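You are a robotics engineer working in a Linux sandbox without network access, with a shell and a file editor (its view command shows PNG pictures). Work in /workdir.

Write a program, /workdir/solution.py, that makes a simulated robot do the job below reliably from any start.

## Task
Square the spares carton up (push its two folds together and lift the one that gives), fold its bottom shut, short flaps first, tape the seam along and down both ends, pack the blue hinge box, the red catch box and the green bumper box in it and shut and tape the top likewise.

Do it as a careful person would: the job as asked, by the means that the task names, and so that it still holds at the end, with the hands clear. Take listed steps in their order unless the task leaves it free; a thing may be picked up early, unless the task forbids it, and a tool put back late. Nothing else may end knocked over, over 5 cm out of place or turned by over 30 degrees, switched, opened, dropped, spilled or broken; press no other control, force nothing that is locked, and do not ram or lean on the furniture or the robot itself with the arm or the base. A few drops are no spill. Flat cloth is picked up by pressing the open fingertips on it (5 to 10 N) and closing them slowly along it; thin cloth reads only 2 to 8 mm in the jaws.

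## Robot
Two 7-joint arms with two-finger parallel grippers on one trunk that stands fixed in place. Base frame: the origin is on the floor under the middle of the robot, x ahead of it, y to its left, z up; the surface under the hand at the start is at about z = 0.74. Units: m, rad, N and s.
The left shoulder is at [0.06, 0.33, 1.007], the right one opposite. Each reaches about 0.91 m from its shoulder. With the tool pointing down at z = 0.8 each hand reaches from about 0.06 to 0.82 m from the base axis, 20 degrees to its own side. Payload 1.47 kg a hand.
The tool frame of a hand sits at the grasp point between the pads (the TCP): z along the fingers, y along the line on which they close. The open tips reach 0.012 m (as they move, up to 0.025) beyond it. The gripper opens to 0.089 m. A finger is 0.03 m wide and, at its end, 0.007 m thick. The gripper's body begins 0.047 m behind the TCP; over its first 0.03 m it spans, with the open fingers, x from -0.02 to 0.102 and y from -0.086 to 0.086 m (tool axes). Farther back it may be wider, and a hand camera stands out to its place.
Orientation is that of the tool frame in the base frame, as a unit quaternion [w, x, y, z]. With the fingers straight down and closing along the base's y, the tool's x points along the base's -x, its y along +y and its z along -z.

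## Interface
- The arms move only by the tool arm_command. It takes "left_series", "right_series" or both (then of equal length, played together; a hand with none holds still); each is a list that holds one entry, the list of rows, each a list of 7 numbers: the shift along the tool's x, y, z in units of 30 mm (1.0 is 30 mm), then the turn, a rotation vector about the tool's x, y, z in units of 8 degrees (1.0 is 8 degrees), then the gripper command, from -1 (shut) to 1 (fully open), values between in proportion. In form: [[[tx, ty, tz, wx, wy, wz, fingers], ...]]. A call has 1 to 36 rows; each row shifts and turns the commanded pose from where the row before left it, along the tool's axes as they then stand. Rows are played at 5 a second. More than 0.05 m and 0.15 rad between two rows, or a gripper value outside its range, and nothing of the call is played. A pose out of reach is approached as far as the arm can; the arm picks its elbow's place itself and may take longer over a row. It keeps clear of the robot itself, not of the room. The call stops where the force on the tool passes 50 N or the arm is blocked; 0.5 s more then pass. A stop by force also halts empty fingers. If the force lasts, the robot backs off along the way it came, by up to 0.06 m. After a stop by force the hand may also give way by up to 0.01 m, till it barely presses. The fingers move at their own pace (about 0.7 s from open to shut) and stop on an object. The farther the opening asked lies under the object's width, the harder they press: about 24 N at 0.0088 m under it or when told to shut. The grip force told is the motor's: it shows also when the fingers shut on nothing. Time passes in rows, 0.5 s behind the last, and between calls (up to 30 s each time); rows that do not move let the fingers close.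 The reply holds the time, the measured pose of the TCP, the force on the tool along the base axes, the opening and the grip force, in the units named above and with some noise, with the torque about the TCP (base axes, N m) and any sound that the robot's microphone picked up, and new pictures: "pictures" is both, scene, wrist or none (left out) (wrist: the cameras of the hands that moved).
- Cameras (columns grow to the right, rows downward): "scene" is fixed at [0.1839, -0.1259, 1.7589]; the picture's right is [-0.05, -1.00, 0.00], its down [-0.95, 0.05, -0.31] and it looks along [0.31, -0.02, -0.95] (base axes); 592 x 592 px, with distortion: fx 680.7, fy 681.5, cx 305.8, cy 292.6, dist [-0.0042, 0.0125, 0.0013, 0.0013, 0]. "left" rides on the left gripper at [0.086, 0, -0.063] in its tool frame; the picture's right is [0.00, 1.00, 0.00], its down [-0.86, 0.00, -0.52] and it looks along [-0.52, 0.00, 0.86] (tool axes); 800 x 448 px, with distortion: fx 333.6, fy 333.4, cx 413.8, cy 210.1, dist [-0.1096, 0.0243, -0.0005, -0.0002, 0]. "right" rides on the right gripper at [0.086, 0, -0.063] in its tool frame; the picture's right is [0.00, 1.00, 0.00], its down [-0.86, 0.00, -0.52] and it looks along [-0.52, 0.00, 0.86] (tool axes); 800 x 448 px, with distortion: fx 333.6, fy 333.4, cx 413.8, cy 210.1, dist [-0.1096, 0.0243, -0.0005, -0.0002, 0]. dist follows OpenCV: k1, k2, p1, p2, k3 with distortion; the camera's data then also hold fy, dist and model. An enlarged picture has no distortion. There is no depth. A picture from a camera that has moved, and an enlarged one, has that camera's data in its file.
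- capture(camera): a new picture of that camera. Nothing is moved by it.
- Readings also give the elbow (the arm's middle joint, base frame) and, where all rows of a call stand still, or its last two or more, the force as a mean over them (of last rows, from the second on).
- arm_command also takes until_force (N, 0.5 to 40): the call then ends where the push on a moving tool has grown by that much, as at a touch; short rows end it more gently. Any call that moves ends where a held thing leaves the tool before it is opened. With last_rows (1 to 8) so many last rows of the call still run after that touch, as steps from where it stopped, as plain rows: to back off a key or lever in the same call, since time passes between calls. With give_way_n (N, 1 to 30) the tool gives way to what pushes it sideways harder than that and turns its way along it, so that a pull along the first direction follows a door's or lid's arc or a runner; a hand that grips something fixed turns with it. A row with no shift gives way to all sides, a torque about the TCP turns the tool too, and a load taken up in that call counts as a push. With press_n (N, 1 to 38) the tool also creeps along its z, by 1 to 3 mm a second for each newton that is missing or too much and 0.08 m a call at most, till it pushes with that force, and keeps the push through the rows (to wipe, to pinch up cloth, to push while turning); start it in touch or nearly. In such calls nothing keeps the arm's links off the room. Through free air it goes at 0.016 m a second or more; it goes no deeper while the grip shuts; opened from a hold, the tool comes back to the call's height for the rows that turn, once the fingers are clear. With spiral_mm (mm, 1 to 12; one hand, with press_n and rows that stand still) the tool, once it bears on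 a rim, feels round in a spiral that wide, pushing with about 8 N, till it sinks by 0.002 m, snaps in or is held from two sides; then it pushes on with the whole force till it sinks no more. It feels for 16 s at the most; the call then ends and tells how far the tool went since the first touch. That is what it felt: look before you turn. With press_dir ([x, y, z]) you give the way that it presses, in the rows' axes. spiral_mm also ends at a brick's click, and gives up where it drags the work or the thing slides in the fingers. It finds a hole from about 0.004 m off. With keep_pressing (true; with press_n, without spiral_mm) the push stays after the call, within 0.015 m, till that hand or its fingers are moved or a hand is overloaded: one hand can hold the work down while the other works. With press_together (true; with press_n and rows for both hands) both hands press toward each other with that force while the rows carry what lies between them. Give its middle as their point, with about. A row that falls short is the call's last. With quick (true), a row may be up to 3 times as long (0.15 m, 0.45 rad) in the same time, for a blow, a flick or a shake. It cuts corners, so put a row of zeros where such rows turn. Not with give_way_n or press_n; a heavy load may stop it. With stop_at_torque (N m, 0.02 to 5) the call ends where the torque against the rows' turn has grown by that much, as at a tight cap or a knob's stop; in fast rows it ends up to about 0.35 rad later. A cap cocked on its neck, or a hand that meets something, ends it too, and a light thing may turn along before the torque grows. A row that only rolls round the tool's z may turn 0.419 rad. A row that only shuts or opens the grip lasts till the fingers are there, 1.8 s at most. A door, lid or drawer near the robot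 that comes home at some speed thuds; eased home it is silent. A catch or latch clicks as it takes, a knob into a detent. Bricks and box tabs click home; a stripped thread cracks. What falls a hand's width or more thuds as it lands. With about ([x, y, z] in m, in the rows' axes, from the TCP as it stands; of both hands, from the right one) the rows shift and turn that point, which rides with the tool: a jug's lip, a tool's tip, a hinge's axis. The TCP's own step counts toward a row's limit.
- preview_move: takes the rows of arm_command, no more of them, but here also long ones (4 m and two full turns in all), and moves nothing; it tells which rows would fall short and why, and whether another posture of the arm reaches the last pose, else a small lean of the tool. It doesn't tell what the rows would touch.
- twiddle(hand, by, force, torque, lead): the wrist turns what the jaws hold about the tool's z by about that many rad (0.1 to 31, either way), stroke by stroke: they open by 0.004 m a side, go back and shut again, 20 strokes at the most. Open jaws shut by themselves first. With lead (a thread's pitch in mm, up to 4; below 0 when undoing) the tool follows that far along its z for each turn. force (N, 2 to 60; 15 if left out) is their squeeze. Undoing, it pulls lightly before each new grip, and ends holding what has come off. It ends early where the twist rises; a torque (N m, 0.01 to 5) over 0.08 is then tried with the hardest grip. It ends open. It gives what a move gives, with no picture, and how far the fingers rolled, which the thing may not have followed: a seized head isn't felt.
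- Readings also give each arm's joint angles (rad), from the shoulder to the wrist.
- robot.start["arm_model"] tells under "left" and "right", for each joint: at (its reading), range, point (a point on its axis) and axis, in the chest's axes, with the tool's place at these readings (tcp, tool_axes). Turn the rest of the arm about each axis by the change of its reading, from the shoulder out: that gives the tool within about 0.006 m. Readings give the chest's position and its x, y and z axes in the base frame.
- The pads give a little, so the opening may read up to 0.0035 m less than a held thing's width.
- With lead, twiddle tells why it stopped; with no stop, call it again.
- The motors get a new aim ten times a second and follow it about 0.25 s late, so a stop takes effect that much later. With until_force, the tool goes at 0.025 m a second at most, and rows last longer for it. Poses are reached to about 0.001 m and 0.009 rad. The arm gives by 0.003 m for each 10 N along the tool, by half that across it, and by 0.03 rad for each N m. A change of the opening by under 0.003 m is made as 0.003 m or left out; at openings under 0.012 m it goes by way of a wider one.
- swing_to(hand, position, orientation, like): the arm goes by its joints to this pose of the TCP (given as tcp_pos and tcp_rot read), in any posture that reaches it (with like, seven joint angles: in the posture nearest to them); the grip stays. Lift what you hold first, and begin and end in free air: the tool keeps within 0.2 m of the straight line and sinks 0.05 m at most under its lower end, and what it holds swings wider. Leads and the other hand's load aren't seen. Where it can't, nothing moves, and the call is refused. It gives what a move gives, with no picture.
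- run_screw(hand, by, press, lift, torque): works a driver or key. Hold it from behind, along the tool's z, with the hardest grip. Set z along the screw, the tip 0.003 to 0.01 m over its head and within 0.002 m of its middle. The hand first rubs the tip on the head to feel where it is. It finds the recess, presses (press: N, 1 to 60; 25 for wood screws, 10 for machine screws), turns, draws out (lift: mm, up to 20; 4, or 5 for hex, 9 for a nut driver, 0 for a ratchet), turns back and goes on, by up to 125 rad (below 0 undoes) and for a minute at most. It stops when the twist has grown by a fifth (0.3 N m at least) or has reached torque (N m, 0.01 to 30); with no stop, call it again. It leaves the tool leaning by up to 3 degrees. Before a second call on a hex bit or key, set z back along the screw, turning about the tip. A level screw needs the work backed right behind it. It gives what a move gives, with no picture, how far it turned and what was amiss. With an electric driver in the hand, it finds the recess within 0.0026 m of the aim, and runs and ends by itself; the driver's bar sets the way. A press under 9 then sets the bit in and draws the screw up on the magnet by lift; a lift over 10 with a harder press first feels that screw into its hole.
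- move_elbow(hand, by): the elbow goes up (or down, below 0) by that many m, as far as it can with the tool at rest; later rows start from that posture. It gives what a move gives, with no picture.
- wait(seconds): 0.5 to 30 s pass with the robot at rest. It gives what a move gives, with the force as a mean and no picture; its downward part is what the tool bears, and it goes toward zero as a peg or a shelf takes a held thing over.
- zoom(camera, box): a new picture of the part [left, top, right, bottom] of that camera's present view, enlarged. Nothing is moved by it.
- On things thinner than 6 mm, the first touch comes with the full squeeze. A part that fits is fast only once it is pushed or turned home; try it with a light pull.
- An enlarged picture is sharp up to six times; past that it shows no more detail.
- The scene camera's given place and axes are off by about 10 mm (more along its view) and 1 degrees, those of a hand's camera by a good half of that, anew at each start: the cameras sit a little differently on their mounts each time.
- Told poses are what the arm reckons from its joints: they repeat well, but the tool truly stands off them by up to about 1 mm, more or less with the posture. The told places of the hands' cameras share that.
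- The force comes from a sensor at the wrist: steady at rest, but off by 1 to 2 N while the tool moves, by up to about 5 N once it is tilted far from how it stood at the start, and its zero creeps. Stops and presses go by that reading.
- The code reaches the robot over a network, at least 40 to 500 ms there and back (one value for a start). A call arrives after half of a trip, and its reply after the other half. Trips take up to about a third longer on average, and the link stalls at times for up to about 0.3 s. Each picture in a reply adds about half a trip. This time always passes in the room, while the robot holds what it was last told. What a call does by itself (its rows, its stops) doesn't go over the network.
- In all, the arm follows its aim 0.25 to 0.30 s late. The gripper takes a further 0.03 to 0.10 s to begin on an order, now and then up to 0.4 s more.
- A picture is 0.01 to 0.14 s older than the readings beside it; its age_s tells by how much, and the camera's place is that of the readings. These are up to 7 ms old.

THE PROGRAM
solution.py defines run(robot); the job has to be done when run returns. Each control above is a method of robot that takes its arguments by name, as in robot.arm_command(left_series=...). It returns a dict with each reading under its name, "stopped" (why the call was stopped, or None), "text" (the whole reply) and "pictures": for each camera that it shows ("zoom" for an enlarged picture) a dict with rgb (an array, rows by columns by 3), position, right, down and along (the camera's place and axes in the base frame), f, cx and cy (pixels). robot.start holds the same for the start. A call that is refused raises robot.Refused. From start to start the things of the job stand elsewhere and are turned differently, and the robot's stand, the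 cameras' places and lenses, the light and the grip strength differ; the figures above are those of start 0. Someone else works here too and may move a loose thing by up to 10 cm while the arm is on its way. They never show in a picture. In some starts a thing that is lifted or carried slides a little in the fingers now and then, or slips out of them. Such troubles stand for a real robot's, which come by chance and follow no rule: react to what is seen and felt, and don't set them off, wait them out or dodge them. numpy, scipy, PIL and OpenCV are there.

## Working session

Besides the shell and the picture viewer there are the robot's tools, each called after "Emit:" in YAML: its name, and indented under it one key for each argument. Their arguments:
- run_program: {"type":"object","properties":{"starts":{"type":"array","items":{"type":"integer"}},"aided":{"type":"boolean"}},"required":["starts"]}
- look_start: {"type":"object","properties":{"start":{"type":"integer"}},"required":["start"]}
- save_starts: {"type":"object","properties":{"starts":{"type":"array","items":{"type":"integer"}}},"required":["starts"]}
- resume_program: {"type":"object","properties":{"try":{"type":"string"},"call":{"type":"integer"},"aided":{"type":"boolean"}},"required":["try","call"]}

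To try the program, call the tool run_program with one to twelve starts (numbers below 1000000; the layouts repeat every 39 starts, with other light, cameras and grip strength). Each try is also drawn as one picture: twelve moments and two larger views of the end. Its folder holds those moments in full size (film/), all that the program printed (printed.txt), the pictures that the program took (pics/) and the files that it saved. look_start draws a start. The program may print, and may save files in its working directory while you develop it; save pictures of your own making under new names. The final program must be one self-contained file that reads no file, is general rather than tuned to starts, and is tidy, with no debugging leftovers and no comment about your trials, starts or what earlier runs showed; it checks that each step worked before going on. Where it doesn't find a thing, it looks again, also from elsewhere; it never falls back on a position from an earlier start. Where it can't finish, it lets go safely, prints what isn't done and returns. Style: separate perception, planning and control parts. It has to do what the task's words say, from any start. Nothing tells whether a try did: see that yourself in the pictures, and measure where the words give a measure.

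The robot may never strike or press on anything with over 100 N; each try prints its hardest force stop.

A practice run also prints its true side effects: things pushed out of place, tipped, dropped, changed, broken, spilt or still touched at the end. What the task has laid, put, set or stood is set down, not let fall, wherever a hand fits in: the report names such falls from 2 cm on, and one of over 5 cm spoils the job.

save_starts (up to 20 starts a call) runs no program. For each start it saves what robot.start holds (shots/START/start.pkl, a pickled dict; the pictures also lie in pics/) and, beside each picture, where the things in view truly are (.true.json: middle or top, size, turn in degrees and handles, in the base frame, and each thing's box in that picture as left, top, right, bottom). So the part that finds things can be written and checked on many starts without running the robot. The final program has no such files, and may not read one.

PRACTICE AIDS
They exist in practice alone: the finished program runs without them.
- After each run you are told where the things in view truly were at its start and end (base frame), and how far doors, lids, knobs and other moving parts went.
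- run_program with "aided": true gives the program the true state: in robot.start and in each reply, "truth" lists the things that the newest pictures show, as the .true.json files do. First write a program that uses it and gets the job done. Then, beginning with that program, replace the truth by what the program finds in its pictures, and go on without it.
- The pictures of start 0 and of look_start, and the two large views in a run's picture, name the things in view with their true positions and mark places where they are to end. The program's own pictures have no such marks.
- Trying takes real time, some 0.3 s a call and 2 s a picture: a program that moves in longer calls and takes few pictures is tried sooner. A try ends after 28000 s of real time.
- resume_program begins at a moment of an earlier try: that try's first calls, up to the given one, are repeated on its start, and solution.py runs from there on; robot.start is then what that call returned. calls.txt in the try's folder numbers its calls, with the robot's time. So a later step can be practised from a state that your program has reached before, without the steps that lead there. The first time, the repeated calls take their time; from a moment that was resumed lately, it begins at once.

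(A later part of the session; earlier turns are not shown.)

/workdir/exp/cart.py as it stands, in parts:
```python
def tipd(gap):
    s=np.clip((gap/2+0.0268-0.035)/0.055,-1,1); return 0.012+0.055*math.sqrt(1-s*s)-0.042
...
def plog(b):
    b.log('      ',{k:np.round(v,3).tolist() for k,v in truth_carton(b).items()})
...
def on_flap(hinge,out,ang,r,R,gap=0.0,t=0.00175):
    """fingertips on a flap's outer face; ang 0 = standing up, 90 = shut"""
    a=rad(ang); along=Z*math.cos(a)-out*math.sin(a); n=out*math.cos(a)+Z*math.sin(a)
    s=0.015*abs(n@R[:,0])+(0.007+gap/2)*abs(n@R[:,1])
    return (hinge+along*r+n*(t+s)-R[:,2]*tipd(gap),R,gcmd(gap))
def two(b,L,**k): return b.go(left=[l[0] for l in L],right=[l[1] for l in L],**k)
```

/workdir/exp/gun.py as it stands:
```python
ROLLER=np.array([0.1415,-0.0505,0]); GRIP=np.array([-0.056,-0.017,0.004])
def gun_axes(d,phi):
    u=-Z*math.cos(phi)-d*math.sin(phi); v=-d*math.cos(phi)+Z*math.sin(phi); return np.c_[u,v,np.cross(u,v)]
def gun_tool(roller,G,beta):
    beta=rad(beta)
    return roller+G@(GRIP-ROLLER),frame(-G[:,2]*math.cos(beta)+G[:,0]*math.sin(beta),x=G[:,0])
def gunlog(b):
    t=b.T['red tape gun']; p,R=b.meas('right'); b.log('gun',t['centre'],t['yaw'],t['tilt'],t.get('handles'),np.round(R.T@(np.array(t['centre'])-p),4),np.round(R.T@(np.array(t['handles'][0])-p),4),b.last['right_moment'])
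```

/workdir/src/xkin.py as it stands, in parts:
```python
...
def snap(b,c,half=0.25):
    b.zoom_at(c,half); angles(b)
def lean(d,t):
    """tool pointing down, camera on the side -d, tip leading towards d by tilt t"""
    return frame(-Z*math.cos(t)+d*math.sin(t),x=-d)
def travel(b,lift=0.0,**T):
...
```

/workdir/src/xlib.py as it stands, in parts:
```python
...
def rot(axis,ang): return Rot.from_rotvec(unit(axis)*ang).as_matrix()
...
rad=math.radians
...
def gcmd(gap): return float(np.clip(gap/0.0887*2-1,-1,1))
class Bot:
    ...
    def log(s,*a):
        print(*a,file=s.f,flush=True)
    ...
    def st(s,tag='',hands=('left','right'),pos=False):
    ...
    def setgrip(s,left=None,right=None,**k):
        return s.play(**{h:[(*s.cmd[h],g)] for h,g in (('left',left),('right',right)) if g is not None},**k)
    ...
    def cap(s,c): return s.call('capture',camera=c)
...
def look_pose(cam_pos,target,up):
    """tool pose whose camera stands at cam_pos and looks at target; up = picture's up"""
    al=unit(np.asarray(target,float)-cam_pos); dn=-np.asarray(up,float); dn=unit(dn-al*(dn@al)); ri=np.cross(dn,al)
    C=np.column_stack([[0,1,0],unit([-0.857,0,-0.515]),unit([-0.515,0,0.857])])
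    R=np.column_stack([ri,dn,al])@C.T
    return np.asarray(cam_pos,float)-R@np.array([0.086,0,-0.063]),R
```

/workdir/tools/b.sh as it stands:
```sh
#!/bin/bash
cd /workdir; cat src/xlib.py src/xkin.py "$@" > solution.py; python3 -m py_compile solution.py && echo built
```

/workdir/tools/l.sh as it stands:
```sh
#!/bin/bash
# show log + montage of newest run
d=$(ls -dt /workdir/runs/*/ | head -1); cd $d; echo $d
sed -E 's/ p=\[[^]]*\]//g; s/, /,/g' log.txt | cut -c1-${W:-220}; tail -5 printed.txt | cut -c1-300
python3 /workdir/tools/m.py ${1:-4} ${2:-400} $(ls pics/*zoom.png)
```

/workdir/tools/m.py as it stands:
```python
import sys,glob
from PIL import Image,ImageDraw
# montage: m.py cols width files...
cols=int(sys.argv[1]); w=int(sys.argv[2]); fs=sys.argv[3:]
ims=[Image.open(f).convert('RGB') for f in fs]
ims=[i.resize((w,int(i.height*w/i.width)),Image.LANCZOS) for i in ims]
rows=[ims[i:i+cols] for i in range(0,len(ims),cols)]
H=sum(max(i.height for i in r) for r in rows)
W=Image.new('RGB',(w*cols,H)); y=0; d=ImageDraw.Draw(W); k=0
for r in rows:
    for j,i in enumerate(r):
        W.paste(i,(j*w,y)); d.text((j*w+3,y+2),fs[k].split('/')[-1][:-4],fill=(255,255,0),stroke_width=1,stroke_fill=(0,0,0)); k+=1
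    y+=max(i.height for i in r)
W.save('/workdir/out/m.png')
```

```bash
cd /workdir
cat > exp/e6.py <<'E'
def go(b):
    b.B=np.eye(3)
    c=np.array([.4405,-.175,.9115]); ex=rot(Z,rad(-111.2))@X; en=np.cross(Z,ex)
    def off(P,d): return [(p+v,R,g) for (p,R,g),v in zip(P,d)]
    b.go(left=(b.cmd['left'][0]+Z*.09,None),right=(b.cmd['right'][0]+Z*.09,None))
    G=lambda a,r=.052,t=35:[on_flap(c+s*en*.07175+s*ex*.015*math.sin(rad(a))**2,s*en,a,r,lean(-s*ex,rad(t))) for s in (-1,1)]
    P=G(0); two(b,[off(P,(-en*.025+Z*.05,en*.025+Z*.05)),off(P,(-en*.025,en*.025))],hold=2)
    for A in ((0,10,20),(30,),(40,),(50,60),(70,80),(90,),(96,)):
        r=two(b,[G(a,.052 if a<65 else .045) for a in A],v=.04,hold=2,until_force=20); b.st(A); snap(b,c)
        if r['stopped']: break
    two(b,[G(a) for a in range(A[-1],-1,-15)],v=.06,hold=2); b.st(); snap(b,c); plog(b)
E
tools/b.sh exp/gun.py exp/cart.py exp/e6.py; tail -1 runs/019_start1/calls.txt
```

```text
built
106 217.6 s zoom
```

Emit:
resume_program:
  try: "019_start1"
  call: 106
  aided: true

```text
start 1: the program ran to its end; ended at 239 s after 19 calls; force stops 0; side effects: none; picture: runs/020_start1/film.png
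truly, at the start (base frame, m): spares carton middle [0.59, -0.112, 0.742], turned -78.0 degrees; blue hinge box middle [0.642, 0.242, 0.758], turned -125.0 degrees; spares carton inside top [0.546, -0.121, 0.813], turned -78.0 degrees; red catch box middle [0.759, 0.272, 0.759], turned 149.0 degrees; green bumper box middle [0.694, 0.061, 0.754], turned 129.0 degrees; spares carton back bottom flap middle [0.534, -0.267, 0.751], turned to 0.0 degrees (shut 90.0, open 0.0); spares carton front bottom flap middle [0.505, -0.13, 0.742], turned to 0.0 degrees (shut 90.0, open 0.0); spares carton left bottom flap middle [0.503, -0.099, 0.748], turned to 0.0 degrees (shut 90.0, open 0.0); spares carton back wall middle [0.618, -0.249, 0.751], turned to 178.0 degrees (shut 90.0, open 0.0); spares carton left wall middle [0.584, -0.083, 0.748], turned to 2.0 degrees (shut 90.0, open 0.0); spares carton left top flap middle [0.664, -0.066, 0.748], turned to 0.0 degrees (shut 90.0, open 0.0); spares carton back top flap middle [0.703, -0.231, 0.751], turned to 0.0 degrees (shut 90.0, open 0.0); spares carton front top flap middle [0.674, -0.094, 0.742], turned to 0.0 degrees (shut 90.0, open 0.0)
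truly, at the end (base frame, m): spares carton middle [0.39, -0.127, 0.861], turned -131.0 degrees; blue hinge box middle [0.642, 0.242, 0.758], turned -125.0 degrees; spares carton inside top [0.443, -0.174, 0.906], turned -131.0 degrees; red catch box middle [0.759, 0.272, 0.759], turned 149.0 degrees; green bumper box middle [0.694, 0.061, 0.754], turned 129.0 degrees; spares carton back bottom flap middle [0.473, -0.209, 0.936], turned to 47.1 degrees (shut 90.0, open 0.0); spares carton front bottom flap middle [0.409, -0.144, 0.937], turned to 46.7 degrees (shut 90.0, open 0.0); spares carton left bottom flap middle [0.484, -0.126, 0.909], turned to 88.5 degrees (shut 90.0, open 0.0); spares carton right bottom flap middle [0.399, -0.227, 0.909], turned to 88.5 degrees (shut 90.0, open 0.0); spares carton back wall middle [0.493, -0.226, 0.861], turned to 92.7 degrees (shut 90.0, open 0.0); spares carton left wall middle [0.509, -0.1, 0.861], turned to 87.3 degrees (shut 90.0, open 0.0); spares carton right wall middle [0.374, -0.253, 0.861], turned to 87.3 degrees (shut 90.0, open 0.0); spares carton back top flap middle [0.493, -0.226, 0.775], turned to 0.9 degrees (shut 90.0, open 0.0); spares carton left top flap middle [0.509, -0.1, 0.779], turned to 0.0 degrees (shut 90.0, open 0.0); spares carton right top flap middle [0.374, -0.253, 0.779], turned to -0.0 degrees (shut 90.0, open 0.0)
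truly, parts that move: spares carton back bottom flap turns from 90 (shut) to 0 (open) degrees: 0 at the start, 0 to 89.9 on the way, 47.1 at the end; spares carton front bottom flap turns from 90 (shut) to 0 (open) degrees: 0 at the start, 0 to 89.4 on the way, 46.7 at the end; spares carton left bottom flap turns from 90 (shut) to 0 (open) degrees: 0 at the start, 0 to 148.2 on the way, 88.5 at the end; spares carton back wall turns from 90 (shut) to 0 (open) degrees: 178 at the start, 88.6 to 178 on the way, 92.7 at the end; spares carton left wall turns from 90 (shut) to 0 (open) degrees: 2 at the start, 2 to 91.4 on the way, 87.3 at the end; spares carton left top flap turns from 90 (shut) to 0 (open) degrees: 0 at the start, 0 to 0 on the way, 0 at the end; spares carton back top flap turns from 90 (shut) to 0 (open) degrees: 0 at the start, 0 to 1.1 on the way, 0.9 at the end; spares carton front top flap turns from 90 (shut) to 0 (open) degrees: 0 at the start, 0 to 1.3 on the way, 0.6 at the end
```

```bash
cd /workdir; W=300 tools/l.sh 5 300 | sed -E 's/ (riw|lew|baw|ritf|letf|frtf|batf)=[-0-9]+//g'
```

```text
/workdir/runs/020_start1/
[4] (0,10,20) |l e-3,-0,-1 F -5.3,4.2,-1.2 g0.0 |r e3,-3,2 F 5.4,-3.6,-0.7 g0.0
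        C[0.377,-0.147,0.862] y-117.0 t89 babf=18 frbf=19 lebf=85 ribf=85
[6] (30,) |l e-2,0,-1 F -5.1,4.1,-1.1 g0.0 |r e2,-3,1 F 5.2,-4.2,-0.6 g0.0
        C[0.379,-0.142,0.862] y-120.0 t89 babf=26 frbf=28 lebf=85 ribf=85
[8] (40,) |l e-2,0,-0 F -4.4,4.1,0.1 g0.0 |r e3,-3,2 F 4.3,-3.9,0.3 g0.0
        C[0.382,-0.135,0.861] y-125.0 t90 frbf=33 babf=33 lebf=85 ribf=85
[10] (50,60) |l e-3,-1,2 F -5.5,1.4,3.4 g0.0 |r e3,-2,4 F 5.7,-1.7,3.2 g0.0
        C[0.388,-0.128,0.861] y-131.0 t90 frbf=50 babf=49 lebf=88 ribf=88
[12] (70,80) |l e-1,-3,5 F -1.7,-1.8,6.3 g0.0 |r e3,1,6 F 2.1,1.7,6.3 g0.0
        C[0.39,-0.127,0.861] y-131.0 t90 frbf=70 babf=71 ribf=89 lebf=89
[14] (90,) |l e-1,-3,5 F -2.5,-1.8,5.6 g0.0 |r e2,1,5 F 2.1,1.6,5.7 g0.0
        C[0.39,-0.127,0.861] y-131.0 t90 frbf=83 babf=84 ribf=90 lebf=90
[16] (96,) |l e-1,-3,5 F -1.7,-1.1,5.1 g0.0 |r e3,0,5 F 1.6,1.7,6.0 g0.0
        C[0.39,-0.127,0.861] y-131.0 t90 babf=90 frbf=89 ribf=90 lebf=90
[18]  |l F 0.5,0.3,-1.1 g0.0 |r F -0.5,0.0,-0.3 g0.0
        C[0.39,-0.127,0.861] y-131.0 t90 babf=47 frbf=47 lebf=88 ribf=88
       {'ft': [0.39,-0.127,0.811],'fb': [0.39,-0.127,0.912],'bt': [0.493,-0.226,0.811],'bb': [0.493,-0.226,0.912],'lt': [0.509,-0.1,0.815],'lb': [0.509,-0.1,0.908],'rt': [0.374,-0.253,0.815],'rb': [0.374,-0.253,0.908]}
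```

```bash
cd /workdir
cat > exp/e7.py <<'E'
def go(b):
    b.B=np.eye(3)
    c=np.array([.4415,-.1765,.9137]); d=rot(Z,rad(-131))@X; en=np.cross(Z,d)
    b.go(left=(b.cmd['left'][0]+Z*.09,None),right=(b.cmd['right'][0]+Z*.09,None))
    G=rot(Z,rad(-11)); p,R=gun_tool(np.array([0.744,-0.538,0.769])+G@ROLLER,G,38)
    travel(b,right=(p+Z*.1,R,gcmd(.06)),lift=.05)
    b.go(right=(p,R),v=.1,hold=1); b.setgrip(right=-1); b.go(right=(p+Z*.25,R),v=.15); b.st('gun')
    T=lambda s,z,phi:gun_tool(c+d*s+Z*z,gun_axes(d,rad(phi)),38)
    travel(b,right=T(-.15,.03,0)); b.go(right=T(-.14,-.045,0),hold=1)
    m=-en*math.sin(rad(35))+d*math.cos(rad(35)); R=lean(-m,rad(20))
    H=lambda z,g:(c+d*.06+Z*(z+.005)-R[:,2]*tipd(g),R,gcmd(g))
    travel(b,left=H(.08,.088))
    b.go(left=[H(.04,.088),H(.01,.088),H(-.002,.07),H(-.008,.07)],v=.05,hold=2); b.B=np.c_[d,en,Z]; b.st('hold'); snap(b,c)
    for s in (-.12,-.116,-.113,-.110):
        b.go(right=T(s,-.045,0),v=.03,hold=3); b.st(s)
    for z in (-.035,-.025,-.015,-.005):
        b.go(right=T(s,z,0),v=.03,hold=3); b.st(z)
    for a in (30,60,90):
        b.go(right=T(-.1-.009*math.cos(rad(a)),-.002+.009*math.sin(rad(a)),0),v=.03,hold=3); b.st(a)
    for s in (-.09,-.07,-.05):
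        b.go(right=T(s,.007,0),v=.03,hold=3); b.st(s)
    snap(b,c); b.cap('left')
E
tools/b.sh exp/gun.py exp/cart.py exp/e7.py; tail -1 runs/020_start1/calls.txt
```

```text
built
125 238.7 s zoom
```

Emit:
resume_program:
  try: "020_start1"
  call: 125
  aided: true

```text
start 1: the program ran to its end; ended at 254 s after 8 calls; force stops 0; side effects: spares tape gun is still touched; picture: runs/021_start1/film.png
truly, at the start (base frame, m): spares carton middle [0.59, -0.112, 0.742], turned -78.0 degrees; blue hinge box middle [0.642, 0.242, 0.758], turned -125.0 degrees; spares carton inside top [0.546, -0.121, 0.813], turned -78.0 degrees; red catch box middle [0.759, 0.272, 0.759], turned 149.0 degrees; green bumper box middle [0.694, 0.061, 0.754], turned 129.0 degrees; spares carton back bottom flap middle [0.534, -0.267, 0.751], turned to 0.0 degrees (shut 90.0, open 0.0); spares carton front bottom flap middle [0.505, -0.13, 0.742], turned to 0.0 degrees (shut 90.0, open 0.0); spares carton left bottom flap middle [0.503, -0.099, 0.748], turned to 0.0 degrees (shut 90.0, open 0.0); spares carton back wall middle [0.618, -0.249, 0.751], turned to 178.0 degrees (shut 90.0, open 0.0); spares carton left wall middle [0.584, -0.083, 0.748], turned to 2.0 degrees (shut 90.0, open 0.0); spares carton left top flap middle [0.664, -0.066, 0.748], turned to 0.0 degrees (shut 90.0, open 0.0); spares carton back top flap middle [0.703, -0.231, 0.751], turned to 0.0 degrees (shut 90.0, open 0.0); spares carton front top flap middle [0.674, -0.094, 0.742], turned to 0.0 degrees (shut 90.0, open 0.0)
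truly, at the end (base frame, m): spares carton middle [0.39, -0.127, 0.861], turned -131.0 degrees; blue hinge box middle [0.642, 0.242, 0.758], turned -125.0 degrees; spares carton inside top [0.443, -0.174, 0.906], turned -131.0 degrees; red catch box middle [0.759, 0.272, 0.759], turned 149.0 degrees; green bumper box middle [0.694, 0.061, 0.754], turned 129.0 degrees; red tape gun middle [0.585, -0.056, 1.076], turned 90.0 degrees; spares carton front bottom flap middle [0.409, -0.144, 0.937], turned to 46.7 degrees (shut 90.0, open 0.0); spares carton back bottom flap middle [0.473, -0.209, 0.936], turned to 47.1 degrees (shut 90.0, open 0.0); spares carton right bottom flap middle [0.399, -0.227, 0.909], turned to 88.5 degrees (shut 90.0, open 0.0); spares carton left bottom flap middle [0.484, -0.126, 0.909], turned to 88.5 degrees (shut 90.0, open 0.0); spares carton right wall middle [0.374, -0.253, 0.861], turned to 87.3 degrees (shut 90.0, open 0.0); spares carton left wall middle [0.509, -0.1, 0.861], turned to 87.3 degrees (shut 90.0, open 0.0); spares carton back wall middle [0.493, -0.226, 0.861], turned to 92.7 degrees (shut 90.0, open 0.0); spares carton front top flap middle [0.39, -0.127, 0.775], turned to 0.6 degrees (shut 90.0, open 0.0); spares carton left top flap middle [0.509, -0.1, 0.779], turned to 0.0 degrees (shut 90.0, open 0.0); spares carton back top flap middle [0.493, -0.226, 0.775], turned to 0.9 degrees (shut 90.0, open 0.0)
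truly, parts that move: spares carton back bottom flap turns from 90 (shut) to 0 (open) degrees: 0 at the start, 0 to 89.9 on the way, 47.1 at the end; spares carton front bottom flap turns from 90 (shut) to 0 (open) degrees: 0 at the start, 0 to 89.4 on the way, 46.7 at the end; spares carton left bottom flap turns from 90 (shut) to 0 (open) degrees: 0 at the start, 0 to 89.7 on the way, 88.5 at the end; spares carton back wall turns from 90 (shut) to 0 (open) degrees: 178 at the start, 88.6 to 178 on the way, 92.7 at the end; spares carton left wall turns from 90 (shut) to 0 (open) degrees: 2 at the start, 2 to 91.4 on the way, 87.3 at the end; spares carton left top flap turns from 90 (shut) to 0 (open) degrees: 0 at the start, 0 to 0 on the way, 0 at the end; spares carton back top flap turns from 90 (shut) to 0 (open) degrees: 0 at the start, 0 to 1.1 on the way, 0.9 at the end; spares carton front top flap turns from 90 (shut) to 0 (open) degrees: 0 at the start, 0 to 1 on the way, 0.6 at the end
```

```bash
cd /workdir; W=300 tools/l.sh 5 300 | sed -E 's/ (riw|lew|baw|ritf|letf|frtf|batf)=[-0-9]+//g'; d=$(ls -dt runs/*/ | head -1); python3 tools/m.py 3 500 $(ls $d/pics/*.png | tail -3)
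```

```text
/workdir/runs/021_start1/
[6] gun |l F 0.5,0.6,-0.5 g0.0 |r F 0.9,1.4,-3.7 g22.0
no ik right 0.02796609529212521
   !! right hand out of reach,: row 14 (row 14: the arm is stretched; short by 0.006 m and 0.017 rad)
[7] short |l F 0.8,0.5,-0.8 g0.0 |r e9,-39,-9 F -1.5,-1.4,-5.2 g22.0
```

View /workdir/out/m.png

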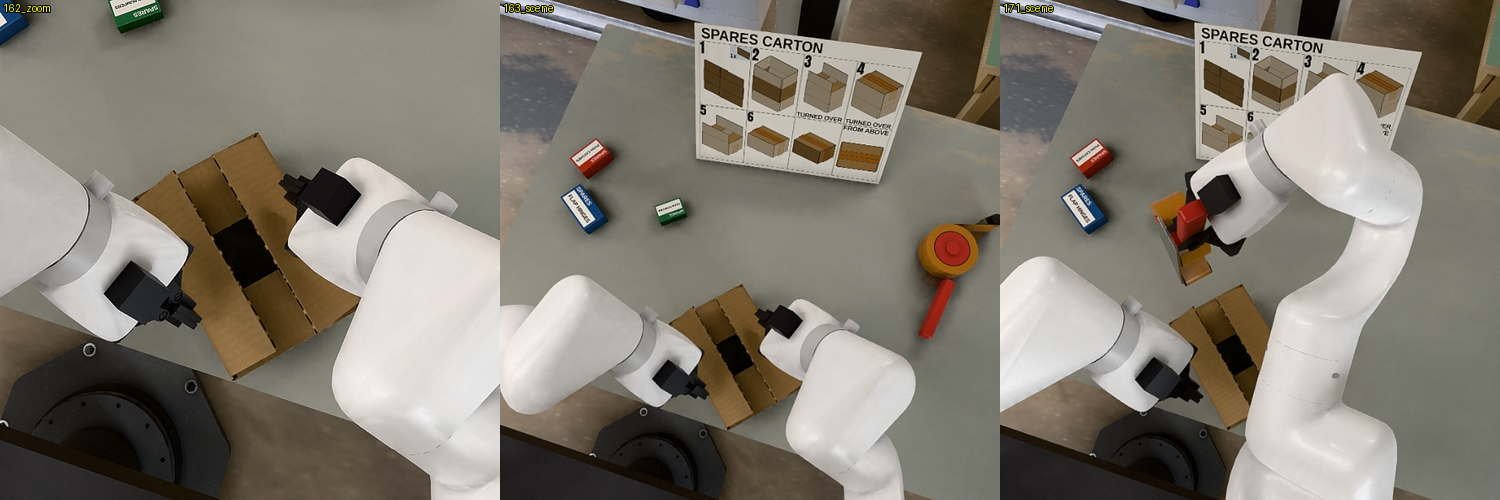

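```bash
cd /workdir; python3 - <<'E'
s=open('exp/e7.py').read()
a=s.index("    b.go(left=(b.cmd"); z=s.index("    T=lambda")
s=s[:a]+s[z:]
s=s.replace("travel(b,right=T(-.15,.03,0)); b.go(right=T(-.14,-.045,0),hold=1)","b.go(right=T(-.135,-.045,0),hold=1)")
open('exp/e7.py','w').write(s)
E
tools/b.sh exp/gun.py exp/cart.py exp/e7.py; tail -1 runs/021_start1/calls.txt
cat > tools/s.sh <<'E'
#!/bin/bash
# short log + montage of last N pictures
d=$(ls -dt /workdir/runs/*/ | head -1); cd $d; echo $d
sed -E 's/, /,/g; s/ (riw|baw|ritf|letf|frtf|batf)=[-0-9]+//g' log.txt | cut -c1-${W:-260}; tail -5 printed.txt | cut -c1-300
python3 /workdir/tools/m.py ${2:-3} ${3:-500} $(ls pics/*.png | tail -${1:-3})
E
chmod +x tools/s.sh
```

```text
built
133 253.9 s capture
```

Emit:
resume_program:
  try: "021_start1"
  call: 133
  aided: true

```text
start 1: the program ran to its end; ended at 259 s after 3 calls; force stops 0; side effects: spares tape gun is still touched; picture: runs/022_start1/film.png
truly, at the start (base frame, m): spares carton middle [0.59, -0.112, 0.742], turned -78.0 degrees; blue hinge box middle [0.642, 0.242, 0.758], turned -125.0 degrees; spares carton inside top [0.546, -0.121, 0.813], turned -78.0 degrees; red catch box middle [0.759, 0.272, 0.759], turned 149.0 degrees; green bumper box middle [0.694, 0.061, 0.754], turned 129.0 degrees; spares carton back bottom flap middle [0.534, -0.267, 0.751], turned to 0.0 degrees (shut 90.0, open 0.0); spares carton front bottom flap middle [0.505, -0.13, 0.742], turned to 0.0 degrees (shut 90.0, open 0.0); spares carton left bottom flap middle [0.503, -0.099, 0.748], turned to 0.0 degrees (shut 90.0, open 0.0); spares carton back wall middle [0.618, -0.249, 0.751], turned to 178.0 degrees (shut 90.0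, open 0.0); spares carton left wall middle [0.584, -0.083, 0.748], turned to 2.0 degrees (shut 90.0, open 0.0); spares carton left top flap middle [0.664, -0.066, 0.748], turned to 0.0 degrees (shut 90.0, open 0.0); spares carton back top flap middle [0.703, -0.231, 0.751], turned to 0.0 degrees (shut 90.0, open 0.0); spares carton front top flap middle [0.674, -0.094, 0.742], turned to 0.0 degrees (shut 90.0, open 0.0)
truly, at the end (base frame, m): spares carton middle [0.39, -0.127, 0.861], turned -131.0 degrees; blue hinge box middle [0.642, 0.242, 0.758], turned -125.0 degrees; red catch box middle [0.759, 0.272, 0.759], turned 149.0 degrees; green bumper box middle [0.694, 0.061, 0.754], turned 129.0 degrees; red tape gun middle [0.556, -0.031, 1.008], turned 141.0 degrees; spares carton front bottom flap middle [0.409, -0.144, 0.937], turned to 46.7 degrees (shut 90.0, open 0.0); spares carton back bottom flap middle [0.473, -0.209, 0.936], turned to 47.1 degrees (shut 90.0, open 0.0); spares carton right bottom flap middle [0.399, -0.227, 0.909], turned to 88.5 degrees (shut 90.0, open 0.0); spares carton left bottom flap middle [0.484, -0.126, 0.909], turned to 88.5 degrees (shut 90.0, open 0.0); spares carton left wall middle [0.509, -0.1, 0.861], turned to 87.3 degrees (shut 90.0, open 0.0); spares carton front top flap middle [0.39, -0.127, 0.775], turned to 0.6 degrees (shut 90.0, open 0.0)
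truly, parts that move: spares carton back bottom flap turns from 90 (shut) to 0 (open) degrees: 0 at the start, 0 to 47.1 on the way, 47.1 at the end; spares carton front bottom flap turns from 90 (shut) to 0 (open) degrees: 0 at the start, 0 to 46.7 on the way, 46.7 at the end; spares carton left bottom flap turns from 90 (shut) to 0 (open) degrees: 0 at the start, 0 to 88.5 on the way, 88.5 at the end; spares carton back wall turns from 90 (shut) to 0 (open) degrees: 178 at the start, 92.7 to 178 on the way, 92.7 at the end; spares carton left wall turns from 90 (shut) to 0 (open) degrees: 2 at the start, 2 to 87.3 on the way, 87.3 at the end; spares carton left top flap turns from 90 (shut) to 0 (open) degrees: 0 at the start, 0 to 0 on the way, 0 at the end; spares carton back top flap turns from 90 (shut) to 0 (open) degrees: 0 at the start, 0 to 0.9 on the way, 0.9 at the end; spares carton front top flap turns from 90 (shut) to 0 (open) degrees: 0 at the start, 0 to 0.6 on the way, 0.6 at the end
```

```bash
cd /workdir; tools/s.sh 3
```

```text
/workdir/runs/022_start1/
   !! left hand out of reach,: row 12 (row 12: the arm would meet the other arm; short by 0.002 m and 0.07 rad)
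[2] short |l e-15,58,44 F 0.0,0.3,-0.5 |r F -1.7,-1.4,-5.1 g22.0
```

View /workdir/out/m.png

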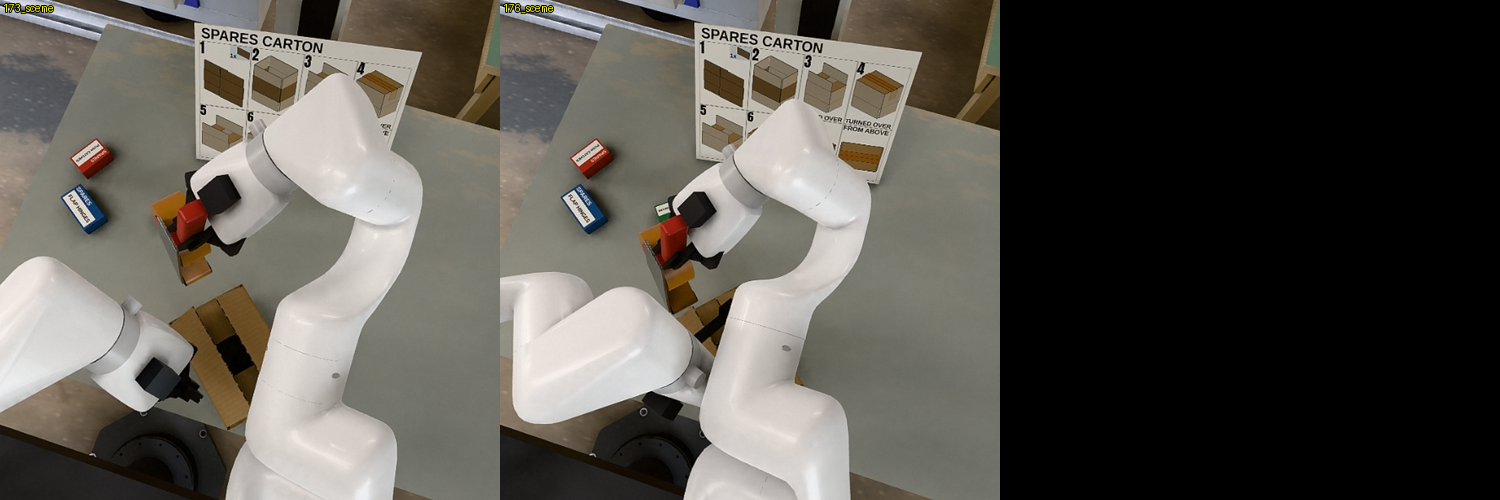

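```bash
cd /workdir; sed -i 's/m=-en\*math.sin(rad(35))+d\*math.cos(rad(35)); R=lean(-m,rad(20))/m=-en*math.cos(rad(30))-d*math.sin(rad(30)); R=lean(-m,rad(35))/; s/c+d\*.06+Z\*(z+.005)/c+d*.04+Z*(z+.008)-m*.012/; s/H(-.002,.07),H(-.008,.07)/H(-.002,.088),H(-.006,.088)/; s/H(.04,.088),H(.01/H(.05,.088),H(.01/' exp/e7.py; tools/b.sh exp/gun.py exp/cart.py exp/e7.py
```

```text
built
```

Emit:
resume_program:
  try: "021_start1"
  call: 133
  aided: true

```text
start 1: the program ran to its end; ended at 284 s after 20 calls; force stops 0; side effects: spares carton back bottom is still touched; spares carton front bottom is still touched; spares tape gun is still touched; picture: runs/023_start1/film.png
truly, at the start (base frame, m): spares carton middle [0.59, -0.112, 0.742], turned -78.0 degrees; blue hinge box middle [0.642, 0.242, 0.758], turned -125.0 degrees; spares carton inside top [0.546, -0.121, 0.813], turned -78.0 degrees; red catch box middle [0.759, 0.272, 0.759], turned 149.0 degrees; green bumper box middle [0.694, 0.061, 0.754], turned 129.0 degrees; spares carton back bottom flap middle [0.534, -0.267, 0.751], turned to 0.0 degrees (shut 90.0, open 0.0); spares carton front bottom flap middle [0.505, -0.13, 0.742], turned to 0.0 degrees (shut 90.0, open 0.0); spares carton left bottom flap middle [0.503, -0.099, 0.748], turned to 0.0 degrees (shut 90.0, open 0.0); spares carton back wall middle [0.618, -0.249, 0.751], turned to 178.0 degrees (shut 90.0, open 0.0); spares carton left wall middle [0.584, -0.083, 0.748], turned to 2.0 degrees (shut 90.0, open 0.0); spares carton left top flap middle [0.664, -0.066, 0.748], turned to 0.0 degrees (shut 90.0, open 0.0); spares carton back top flap middle [0.703, -0.231, 0.751], turned to 0.0 degrees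 (shut 90.0, open 0.0); spares carton front top flap middle [0.674, -0.094, 0.742], turned to 0.0 degrees (shut 90.0, open 0.0)
truly, at the end (base frame, m): spares carton middle [0.386, -0.13, 0.861], turned -132.0 degrees; blue hinge box middle [0.642, 0.242, 0.758], turned -125.0 degrees; spares carton inside top [0.439, -0.178, 0.906], turned -132.0 degrees; red catch box middle [0.759, 0.272, 0.759], turned 149.0 degrees; green bumper box middle [0.694, 0.061, 0.754], turned 129.0 degrees; spares carton back bottom flap middle [0.466, -0.203, 0.913], turned to 89.3 degrees (shut 90.0, open 0.0); spares carton front bottom flap middle [0.412, -0.154, 0.912], turned to 90.3 degrees (shut 90.0, open 0.0); red tape gun middle [0.511, -0.081, 1.07], turned 86.0 degrees; spares carton back wall middle [0.493, -0.227, 0.861], turned to 90.2 degrees (shut 90.0, open 0.0); spares carton left bottom flap middle [0.484, -0.129, 0.908], turned to 90.0 degrees (shut 90.0, open 0.0); spares carton left wall middle [0.508, -0.103, 0.861], turned to 89.8 degrees (shut 90.0, open 0.0); spares carton front top flap middle [0.386, -0.13, 0.775], turned to -0.5 degrees (shut 90.0, open 0.0)
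truly, parts that move: spares carton back bottom flap turns from 90 (shut) to 0 (open) degrees: 0 at the start, 0 to 89.3 on the way, 89.3 at the end; spares carton front bottom flap turns from 90 (shut) to 0 (open) degrees: 0 at the start, 0 to 90.3 on the way, 90.3 at the end; spares carton left bottom flap turns from 90 (shut) to 0 (open) degrees: 0 at the start, 0 to 90 on the way, 90 at the end; spares carton back wall turns from 90 (shut) to 0 (open) degrees: 178 at the start, 90.2 to 178 on the way, 90.2 at the end; spares carton left wall turns from 90 (shut) to 0 (open) degrees: 2 at the start, 2 to 89.8 on the way, 89.8 at the end; spares carton left top flap turns from 90 (shut) to 0 (open) degrees: 0 at the start, 0 to 0 on the way, 0 at the end; spares carton back top flap turns from 90 (shut) to 0 (open) degrees: 0 at the start, 0 to 0 on the way, 0 at the end; spares carton front top flap turns from 90 (shut) to 0 (open) degrees: 0 at the start, -0.5 to 0.6 on the way, -0.5 at the end
```

```bash
cd /workdir; tools/s.sh 3
```

```text
/workdir/runs/023_start1/
[3] hold |l e1,1,8 F -0.2,-0.3,8.0 g87.6 |r F 2.2,-0.5,-4.9 g22.0
        C[0.389,-0.127,0.861] y-132.0 t90 ribf=90 babf=89 frbf=90 lebf=90 lew=89
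[5] -0.12 |l e1,2,8 F -0.3,0.0,7.8 |r F 2.0,-0.6,-5.1 g22.0
[6] -0.116 |l e1,2,8 F 0.0,0.1,7.7 g87.6 |r F 0.6,-0.3,-5.0 g22.0
[7] -0.113 |l e1,2,8 F -0.3,0.0,7.9 g87.6 |r F -0.4,-0.3,-4.5 g22.0
[8] -0.11 |l e1,2,8 F 0.1,0.2,7.8 |r e-2,-0,0 F -1.5,-0.5,-5.2 g22.0
[9] -0.035 |l e1,1,8 F 0.2,0.1,7.6 g87.6 |r F -1.0,-0.2,-5.4 g22.0
[10] -0.025 |l e1,2,8 F 0.4,0.1,7.8 g87.6 |r e-2,-0,1 F -1.0,-0.2,-5.0 g22.0
[11] -0.015 |l e1,2,8 F 0.3,0.3,7.7 g87.6 |r F -1.0,-0.6,-5.6 g22.0
[12] -0.005 |l e1,2,8 F 0.4,0.0,7.7 g87.6 |r F -1.0,-0.1,-4.4 g22.0
[13] 30 |l e1,2,8 F 0.4,0.1,7.8 g87.6 |r e-2,0,1 F -0.8,-0.4,-3.6 g22.0
[14] 60 |l e1,2,8 F 0.4,0.2,7.8 g87.6 |r e-1,0,2 F -1.0,-0.4,-1.5 g22.0
[15] 90 |l e1,1,7 F 0.6,0.2,7.5 g87.6 |r e-2,0,2 F -2.0,-0.6,-1.6 g22.0
[16] -0.09 |l e3,1,8 F 1.1,-0.1,7.7 g88.0 |r e-3,0,4 F -4.2,-0.6,-0.6 g22.4
[17] -0.07 |l e3,2,8 F 1.2,0.5,7.8 g87.6 |r e-3,-1,6 F -5.5,-1.5,4.2 g26.4
[18] -0.05 |l e3,2,8 F 1.2,1.0,7.8 g87.6 |r e-4,-2,7 F -5.6,-1.5,4.6 g30.4
        C[0.386,-0.13,0.861] y-132.0 t90 ribf=90 babf=89 frbf=90 lebf=90 lew=90
```

View /workdir/out/m.png

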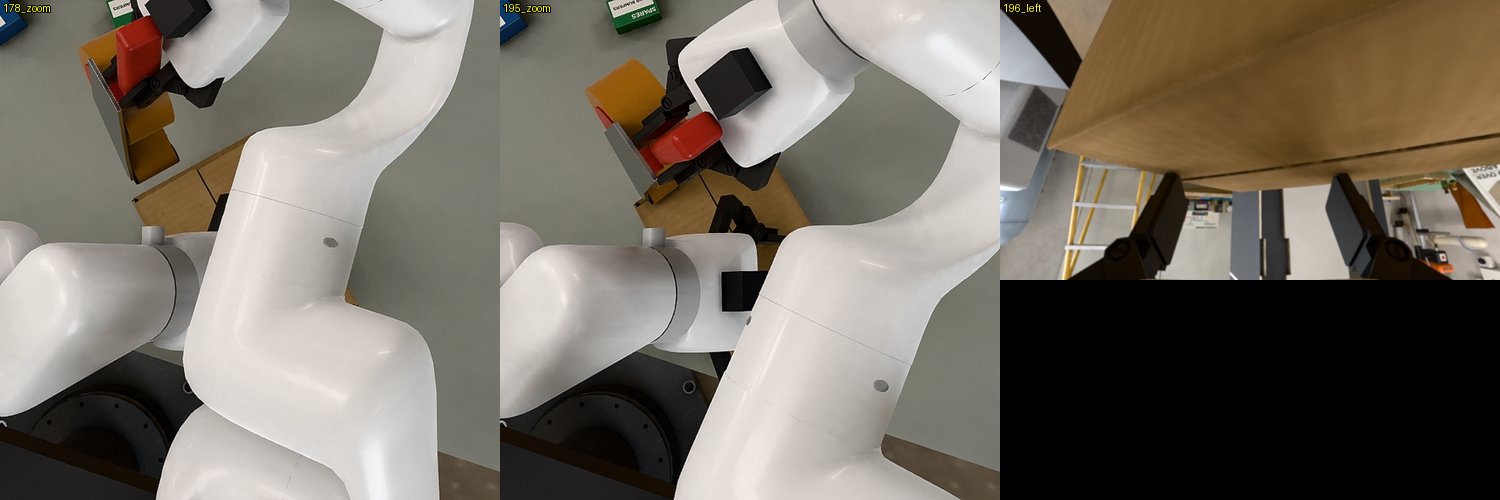

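```bash
cd /workdir; cat > exp/e8.py <<'E'
def go(b):
    c=np.array([.4415,-.1765,.9137]); d=rot(Z,rad(-131))@X; en=np.cross(Z,d); b.B=np.c_[d,en,Z]
    T=lambda s,z,phi:gun_tool(c+d*s+Z*z,gun_axes(d,rad(phi)),38)
    for s,z,phi in ((-.05,.014,5),(-.05,.02,10),(-.05,.03,20),(-.04,.03,30),(-.03,.03,35)):
        b.go(right=T(s,z,phi),v=.03,hold=3); b.st((s,z,phi),['right']); b.log(b.last['right_moment'])
        if phi in (10,35): snap(b,c-d*.09,.09)
E
tools/b.sh exp/gun.py exp/cart.py exp/e8.py; tail -1 runs/023_start1/calls.txt
```

```text
built
153 284.3 s capture
```

Emit:
resume_program:
  try: "023_start1"
  call: 153
  aided: true

```text
start 1: the program ran to its end; ended at 298 s after 9 calls; force stops 0; side effects: spares carton back bottom is still touched; spares carton front bottom is still touched; spares tape gun is still touched; picture: runs/024_start1/film.png
truly, at the start (base frame, m): spares carton middle [0.59, -0.112, 0.742], turned -78.0 degrees; blue hinge box middle [0.642, 0.242, 0.758], turned -125.0 degrees; spares carton inside top [0.546, -0.121, 0.813], turned -78.0 degrees; red catch box middle [0.759, 0.272, 0.759], turned 149.0 degrees; green bumper box middle [0.694, 0.061, 0.754], turned 129.0 degrees; spares carton back bottom flap middle [0.534, -0.267, 0.751], turned to 0.0 degrees (shut 90.0, open 0.0); spares carton front bottom flap middle [0.505, -0.13, 0.742], turned to 0.0 degrees (shut 90.0, open 0.0); spares carton left bottom flap middle [0.503, -0.099, 0.748], turned to 0.0 degrees (shut 90.0, open 0.0); spares carton back wall middle [0.618, -0.249, 0.751], turned to 178.0 degrees (shut 90.0, open 0.0); spares carton left wall middle [0.584, -0.083, 0.748], turned to 2.0 degrees (shut 90.0, open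 0.0); spares carton left top flap middle [0.664, -0.066, 0.748], turned to 0.0 degrees (shut 90.0, open 0.0); spares carton back top flap middle [0.703, -0.231, 0.751], turned to 0.0 degrees (shut 90.0, open 0.0); spares carton front top flap middle [0.674, -0.094, 0.742], turned to 0.0 degrees (shut 90.0, open 0.0)
truly, at the end (base frame, m): spares carton middle [0.379, -0.131, 0.862], turned -131.0 degrees; blue hinge box middle [0.642, 0.242, 0.758], turned -125.0 degrees; spares carton inside top [0.433, -0.178, 0.906], turned -131.0 degrees; red catch box middle [0.759, 0.272, 0.759], turned 149.0 degrees; green bumper box middle [0.694, 0.061, 0.754], turned 129.0 degrees; spares carton right bottom flap middle [0.388, -0.232, 0.908], turned to 89.6 degrees (shut 90.0, open 0.0); spares carton back bottom flap middle [0.455, -0.207, 0.915], turned to 85.7 degrees (shut 90.0, open 0.0); spares carton front bottom flap middle [0.405, -0.154, 0.914], turned to 87.1 degrees (shut 90.0, open 0.0); red tape gun middle [0.442, -0.178, 1.092], turned 44.0 degrees; spares carton back wall middle [0.482, -0.23, 0.862], turned to 92.8 degrees (shut 90.0, open 0.0); spares carton left bottom flap middle [0.473, -0.13, 0.909], turned to 89.6 degrees (shut 90.0, open 0.0); spares carton left wall middle [0.498, -0.104, 0.862], turned to 87.2 degrees (shut 90.0, open 0.0); spares carton front top flap middle [0.379, -0.132, 0.775], turned to 1.5 degrees (shut 90.0, open 0.0)
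truly, parts that move: spares carton back bottom flap turns from 90 (shut) to 0 (open) degrees: 0 at the start, 0 to 90.2 on the way, 85.7 at the end; spares carton front bottom flap turns from 90 (shut) to 0 (open) degrees: 0 at the start, 0 to 90.4 on the way, 87.1 at the end; spares carton left bottom flap turns from 90 (shut) to 0 (open) degrees: 0 at the start, 0 to 91.2 on the way, 89.6 at the end; spares carton back wall turns from 90 (shut) to 0 (open) degrees: 178 at the start, 90 to 178 on the way, 92.8 at the end; spares carton left wall turns from 90 (shut) to 0 (open) degrees: 2 at the start, 2 to 90 on the way, 87.2 at the end; spares carton left top flap turns from 90 (shut) to 0 (open) degrees: 0 at the start, 0 to 0 on the way, 0 at the end; spares carton back top flap turns from 90 (shut) to 0 (open) degrees: 0 at the start, 0 to 0 on the way, 0 at the end; spares carton front top flap turns from 90 (shut) to 0 (open) degrees: 0 at the start, -0.5 to 1.5 on the way, 1.5 at the end
```

```bash
cd /workdir; tools/s.sh 2 2 600
```

```text
/workdir/runs/024_start1/
[2] (-0.05,0.014,5) |r e4,1,0 F 0.7,-0.7,6.9 g22.0
[0.16,0.14,-0.26]
[3] (-0.05,0.02,10) |r e2,1,-4 F -1.1,-1.0,-3.1 g22.0
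[0.33,-0.21,-0.36]
        C[0.386,-0.13,0.861] y-132.0 t90 ribf=90 babf=90 frbf=90 lebf=90 lew=90
[5] (-0.05,0.03,20) |r e-0,1,-3 F -7.5,1.0,-6.6 g22.4
[0.63,-0.79,-0.59]
   !! stopped in row 10 (left hand): the held thing left the tool
[7] (-0.04,0.03,30) |r e-0,1,2 F -6.7,3.6,1.4 g22.0
[0.59,-0.71,-0.69]
[8] (-0.03,0.03,35) |r e-1,0,2 F -8.8,2.4,1.2 g26.0
[0.85,-0.8,-0.64]
        C[0.379,-0.131,0.862] y-131.0 t90 ribf=90 babf=86 frbf=87 lebf=90 lew=87
```

View /workdir/out/m.png

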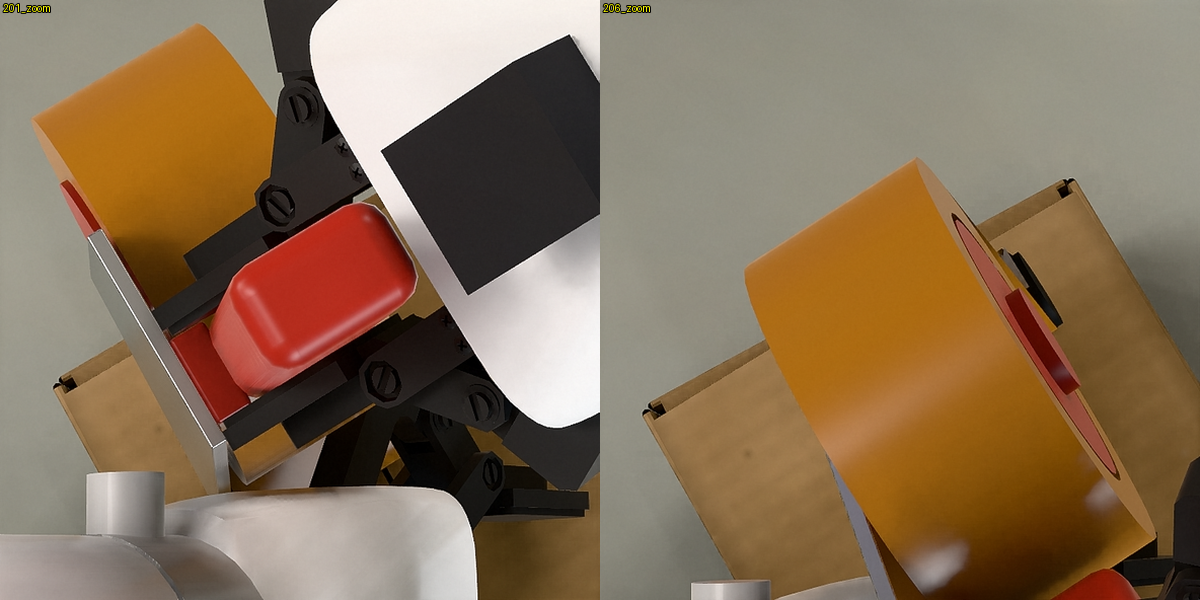

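```bash
cd /workdir; cat > exp/e8.py <<'E'
def go(b):
    c=np.array([.4415,-.1765,.9137]); d=rot(Z,rad(-131))@X; en=np.cross(Z,d); b.B=np.c_[d,en,Z]
    T=lambda s,z,phi:gun_tool(c+d*s+Z*z,gun_axes(d,rad(phi)),38)
    for s,z,phi in ((-.06,.03,35),(-.065,.03,50),(-.065,.03,65)):
        b.go(right=T(s,z,phi),v=.05,hold=3); b.st((s,z,phi)); 
    snap(b,c-d*.09,.09)
    p,R=b.cmd['left']; b.go(left=[(p-R[:,2]*.05,None),(p-R[:,2]*.05+Y*.15,None)],v=.1); b.st()
    travel(b,left=look_pose(c-d*.2-en*.12+Z*.1,c-d*.09,-Z)); b.cap('left')
    snap(b,c-d*.09,.09)
E
tools/b.sh exp/gun.py exp/cart.py exp/e8.py; tail -1 runs/024_start1/calls.txt
```

```text
built
162 297.5 s zoom
```

Emit:
resume_program:
  try: "024_start1"
  call: 162
  aided: true

```text
start 1: the program ran to its end; ended at 310 s after 10 calls; force stops 0; side effects: none; picture: runs/025_start1/film.png
truly, at the start (base frame, m): spares carton middle [0.59, -0.112, 0.742], turned -78.0 degrees; blue hinge box middle [0.642, 0.242, 0.758], turned -125.0 degrees; spares carton inside top [0.546, -0.121, 0.813], turned -78.0 degrees; red catch box middle [0.759, 0.272, 0.759], turned 149.0 degrees; green bumper box middle [0.694, 0.061, 0.754], turned 129.0 degrees; spares carton back bottom flap middle [0.534, -0.267, 0.751], turned to 0.0 degrees (shut 90.0, open 0.0); spares carton front bottom flap middle [0.505, -0.13, 0.742], turned to 0.0 degrees (shut 90.0, open 0.0); spares carton left bottom flap middle [0.503, -0.099, 0.748], turned to 0.0 degrees (shut 90.0, open 0.0); spares carton back wall middle [0.618, -0.249, 0.751], turned to 178.0 degrees (shut 90.0, open 0.0); spares carton left wall middle [0.584, -0.083, 0.748], turned to 2.0 degrees (shut 90.0, open 0.0); spares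 carton left top flap middle [0.664, -0.066, 0.748], turned to 0.0 degrees (shut 90.0, open 0.0); spares carton back top flap middle [0.703, -0.231, 0.751], turned to 0.0 degrees (shut 90.0, open 0.0); spares carton front top flap middle [0.674, -0.094, 0.742], turned to 0.0 degrees (shut 90.0, open 0.0)
truly, at the end (base frame, m): spares carton middle [0.343, -0.101, 0.861], turned -127.0 degrees; blue hinge box middle [0.642, 0.242, 0.758], turned -125.0 degrees; spares carton inside top [0.4, -0.144, 0.906], turned -127.0 degrees; red catch box middle [0.759, 0.272, 0.759], turned 149.0 degrees; green bumper box middle [0.694, 0.061, 0.754], turned 129.0 degrees; spares carton left bottom flap middle [0.439, -0.091, 0.91], turned to 87.6 degrees (shut 90.0, open 0.0); spares carton left wall middle [0.461, -0.063, 0.861], turned to 89.1 degrees (shut 90.0, open 0.0); spares carton back bottom flap middle [0.434, -0.171, 0.934], turned to 52.9 degrees (shut 90.0, open 0.0); spares carton front bottom flap middle [0.365, -0.118, 0.934], turned to 53.2 degrees (shut 90.0, open 0.0); spares carton right bottom flap middle [0.36, -0.198, 0.91], turned to 87.6 degrees (shut 90.0, open 0.0); spares carton back wall middle [0.457, -0.188, 0.861], turned to 90.9 degrees (shut 90.0, open 0.0); spares carton right wall middle [0.339, -0.226, 0.861], turned to 89.1 degrees (shut 90.0, open 0.0); spares carton left top flap middle [0.461, -0.063, 0.779], turned to -0.0 degrees (shut 90.0, open 0.0); spares carton front top flap middle [0.343, -0.101, 0.775], turned to 1.3 degrees (shut 90.0, open 0.0); red tape gun middle [0.576, -0.432, 0.769], turned 75.0 degrees
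truly, parts that move: spares carton back bottom flap turns from 90 (shut) to 0 (open) degrees: 0 at the start, 0 to 90.3 on the way, 52.9 at the end; spares carton front bottom flap turns from 90 (shut) to 0 (open) degrees: 0 at the start, 0 to 90.4 on the way, 53.2 at the end; spares carton left bottom flap turns from 90 (shut) to 0 (open) degrees: 0 at the start, 0 to 91.2 on the way, 87.6 at the end; spares carton back wall turns from 90 (shut) to 0 (open) degrees: 178 at the start, 90 to 178 on the way, 90.9 at the end; spares carton left wall turns from 90 (shut) to 0 (open) degrees: 2 at the start, 2 to 89.1 on the way, 89.1 at the end; spares carton left top flap turns from 90 (shut) to 0 (open) degrees: 0 at the start, 0 to 0 on the way, -0 at the end; spares carton back top flap turns from 90 (shut) to 0 (open) degrees: 0 at the start, 0 to 0 on the way, 0 at the end; spares carton front top flap turns from 90 (shut) to 0 (open) degrees: 0 at the start, -0.5 to 2.6 on the way, 1.3 at the end
```

```bash
cd /workdir; tools/s.sh 3 3 560
```

```text
/workdir/runs/025_start1/
[2] (-0.06,0.03,35) |l e-3,1,0 F 3.4,-3.3,1.0 |r e3,-0,-3 F -0.5,3.0,0.1 g22.0
[3] (-0.065,0.03,50) |l e-1,-0,-2 F 6.9,-2.9,-0.4 |r e1,1,2 F -7.3,3.6,5.8 g24.0
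[4] (-0.065,0.03,65) |l e3,-2,-4 F 10.9,-3.4,-0.6 |r e3,0,6 F -8.8,3.3,12.3 g41.6
        C[0.378,-0.13,0.861] y-131.0 t90 babf=90 frbf=90 lebf=90 lew=88
   !! heard: thud,thud,thud stopped in row 5 (right hand): the held thing left the tool
[7]  |l F -0.2,0.7,-0.5 |r e6,-2,-1 F 1.9,-0.7,-0.6 g0.0
        C[0.343,-0.101,0.861] y-127.0 t90 lebf=88 lew=89 babf=53 frbf=53 ribf=88
```

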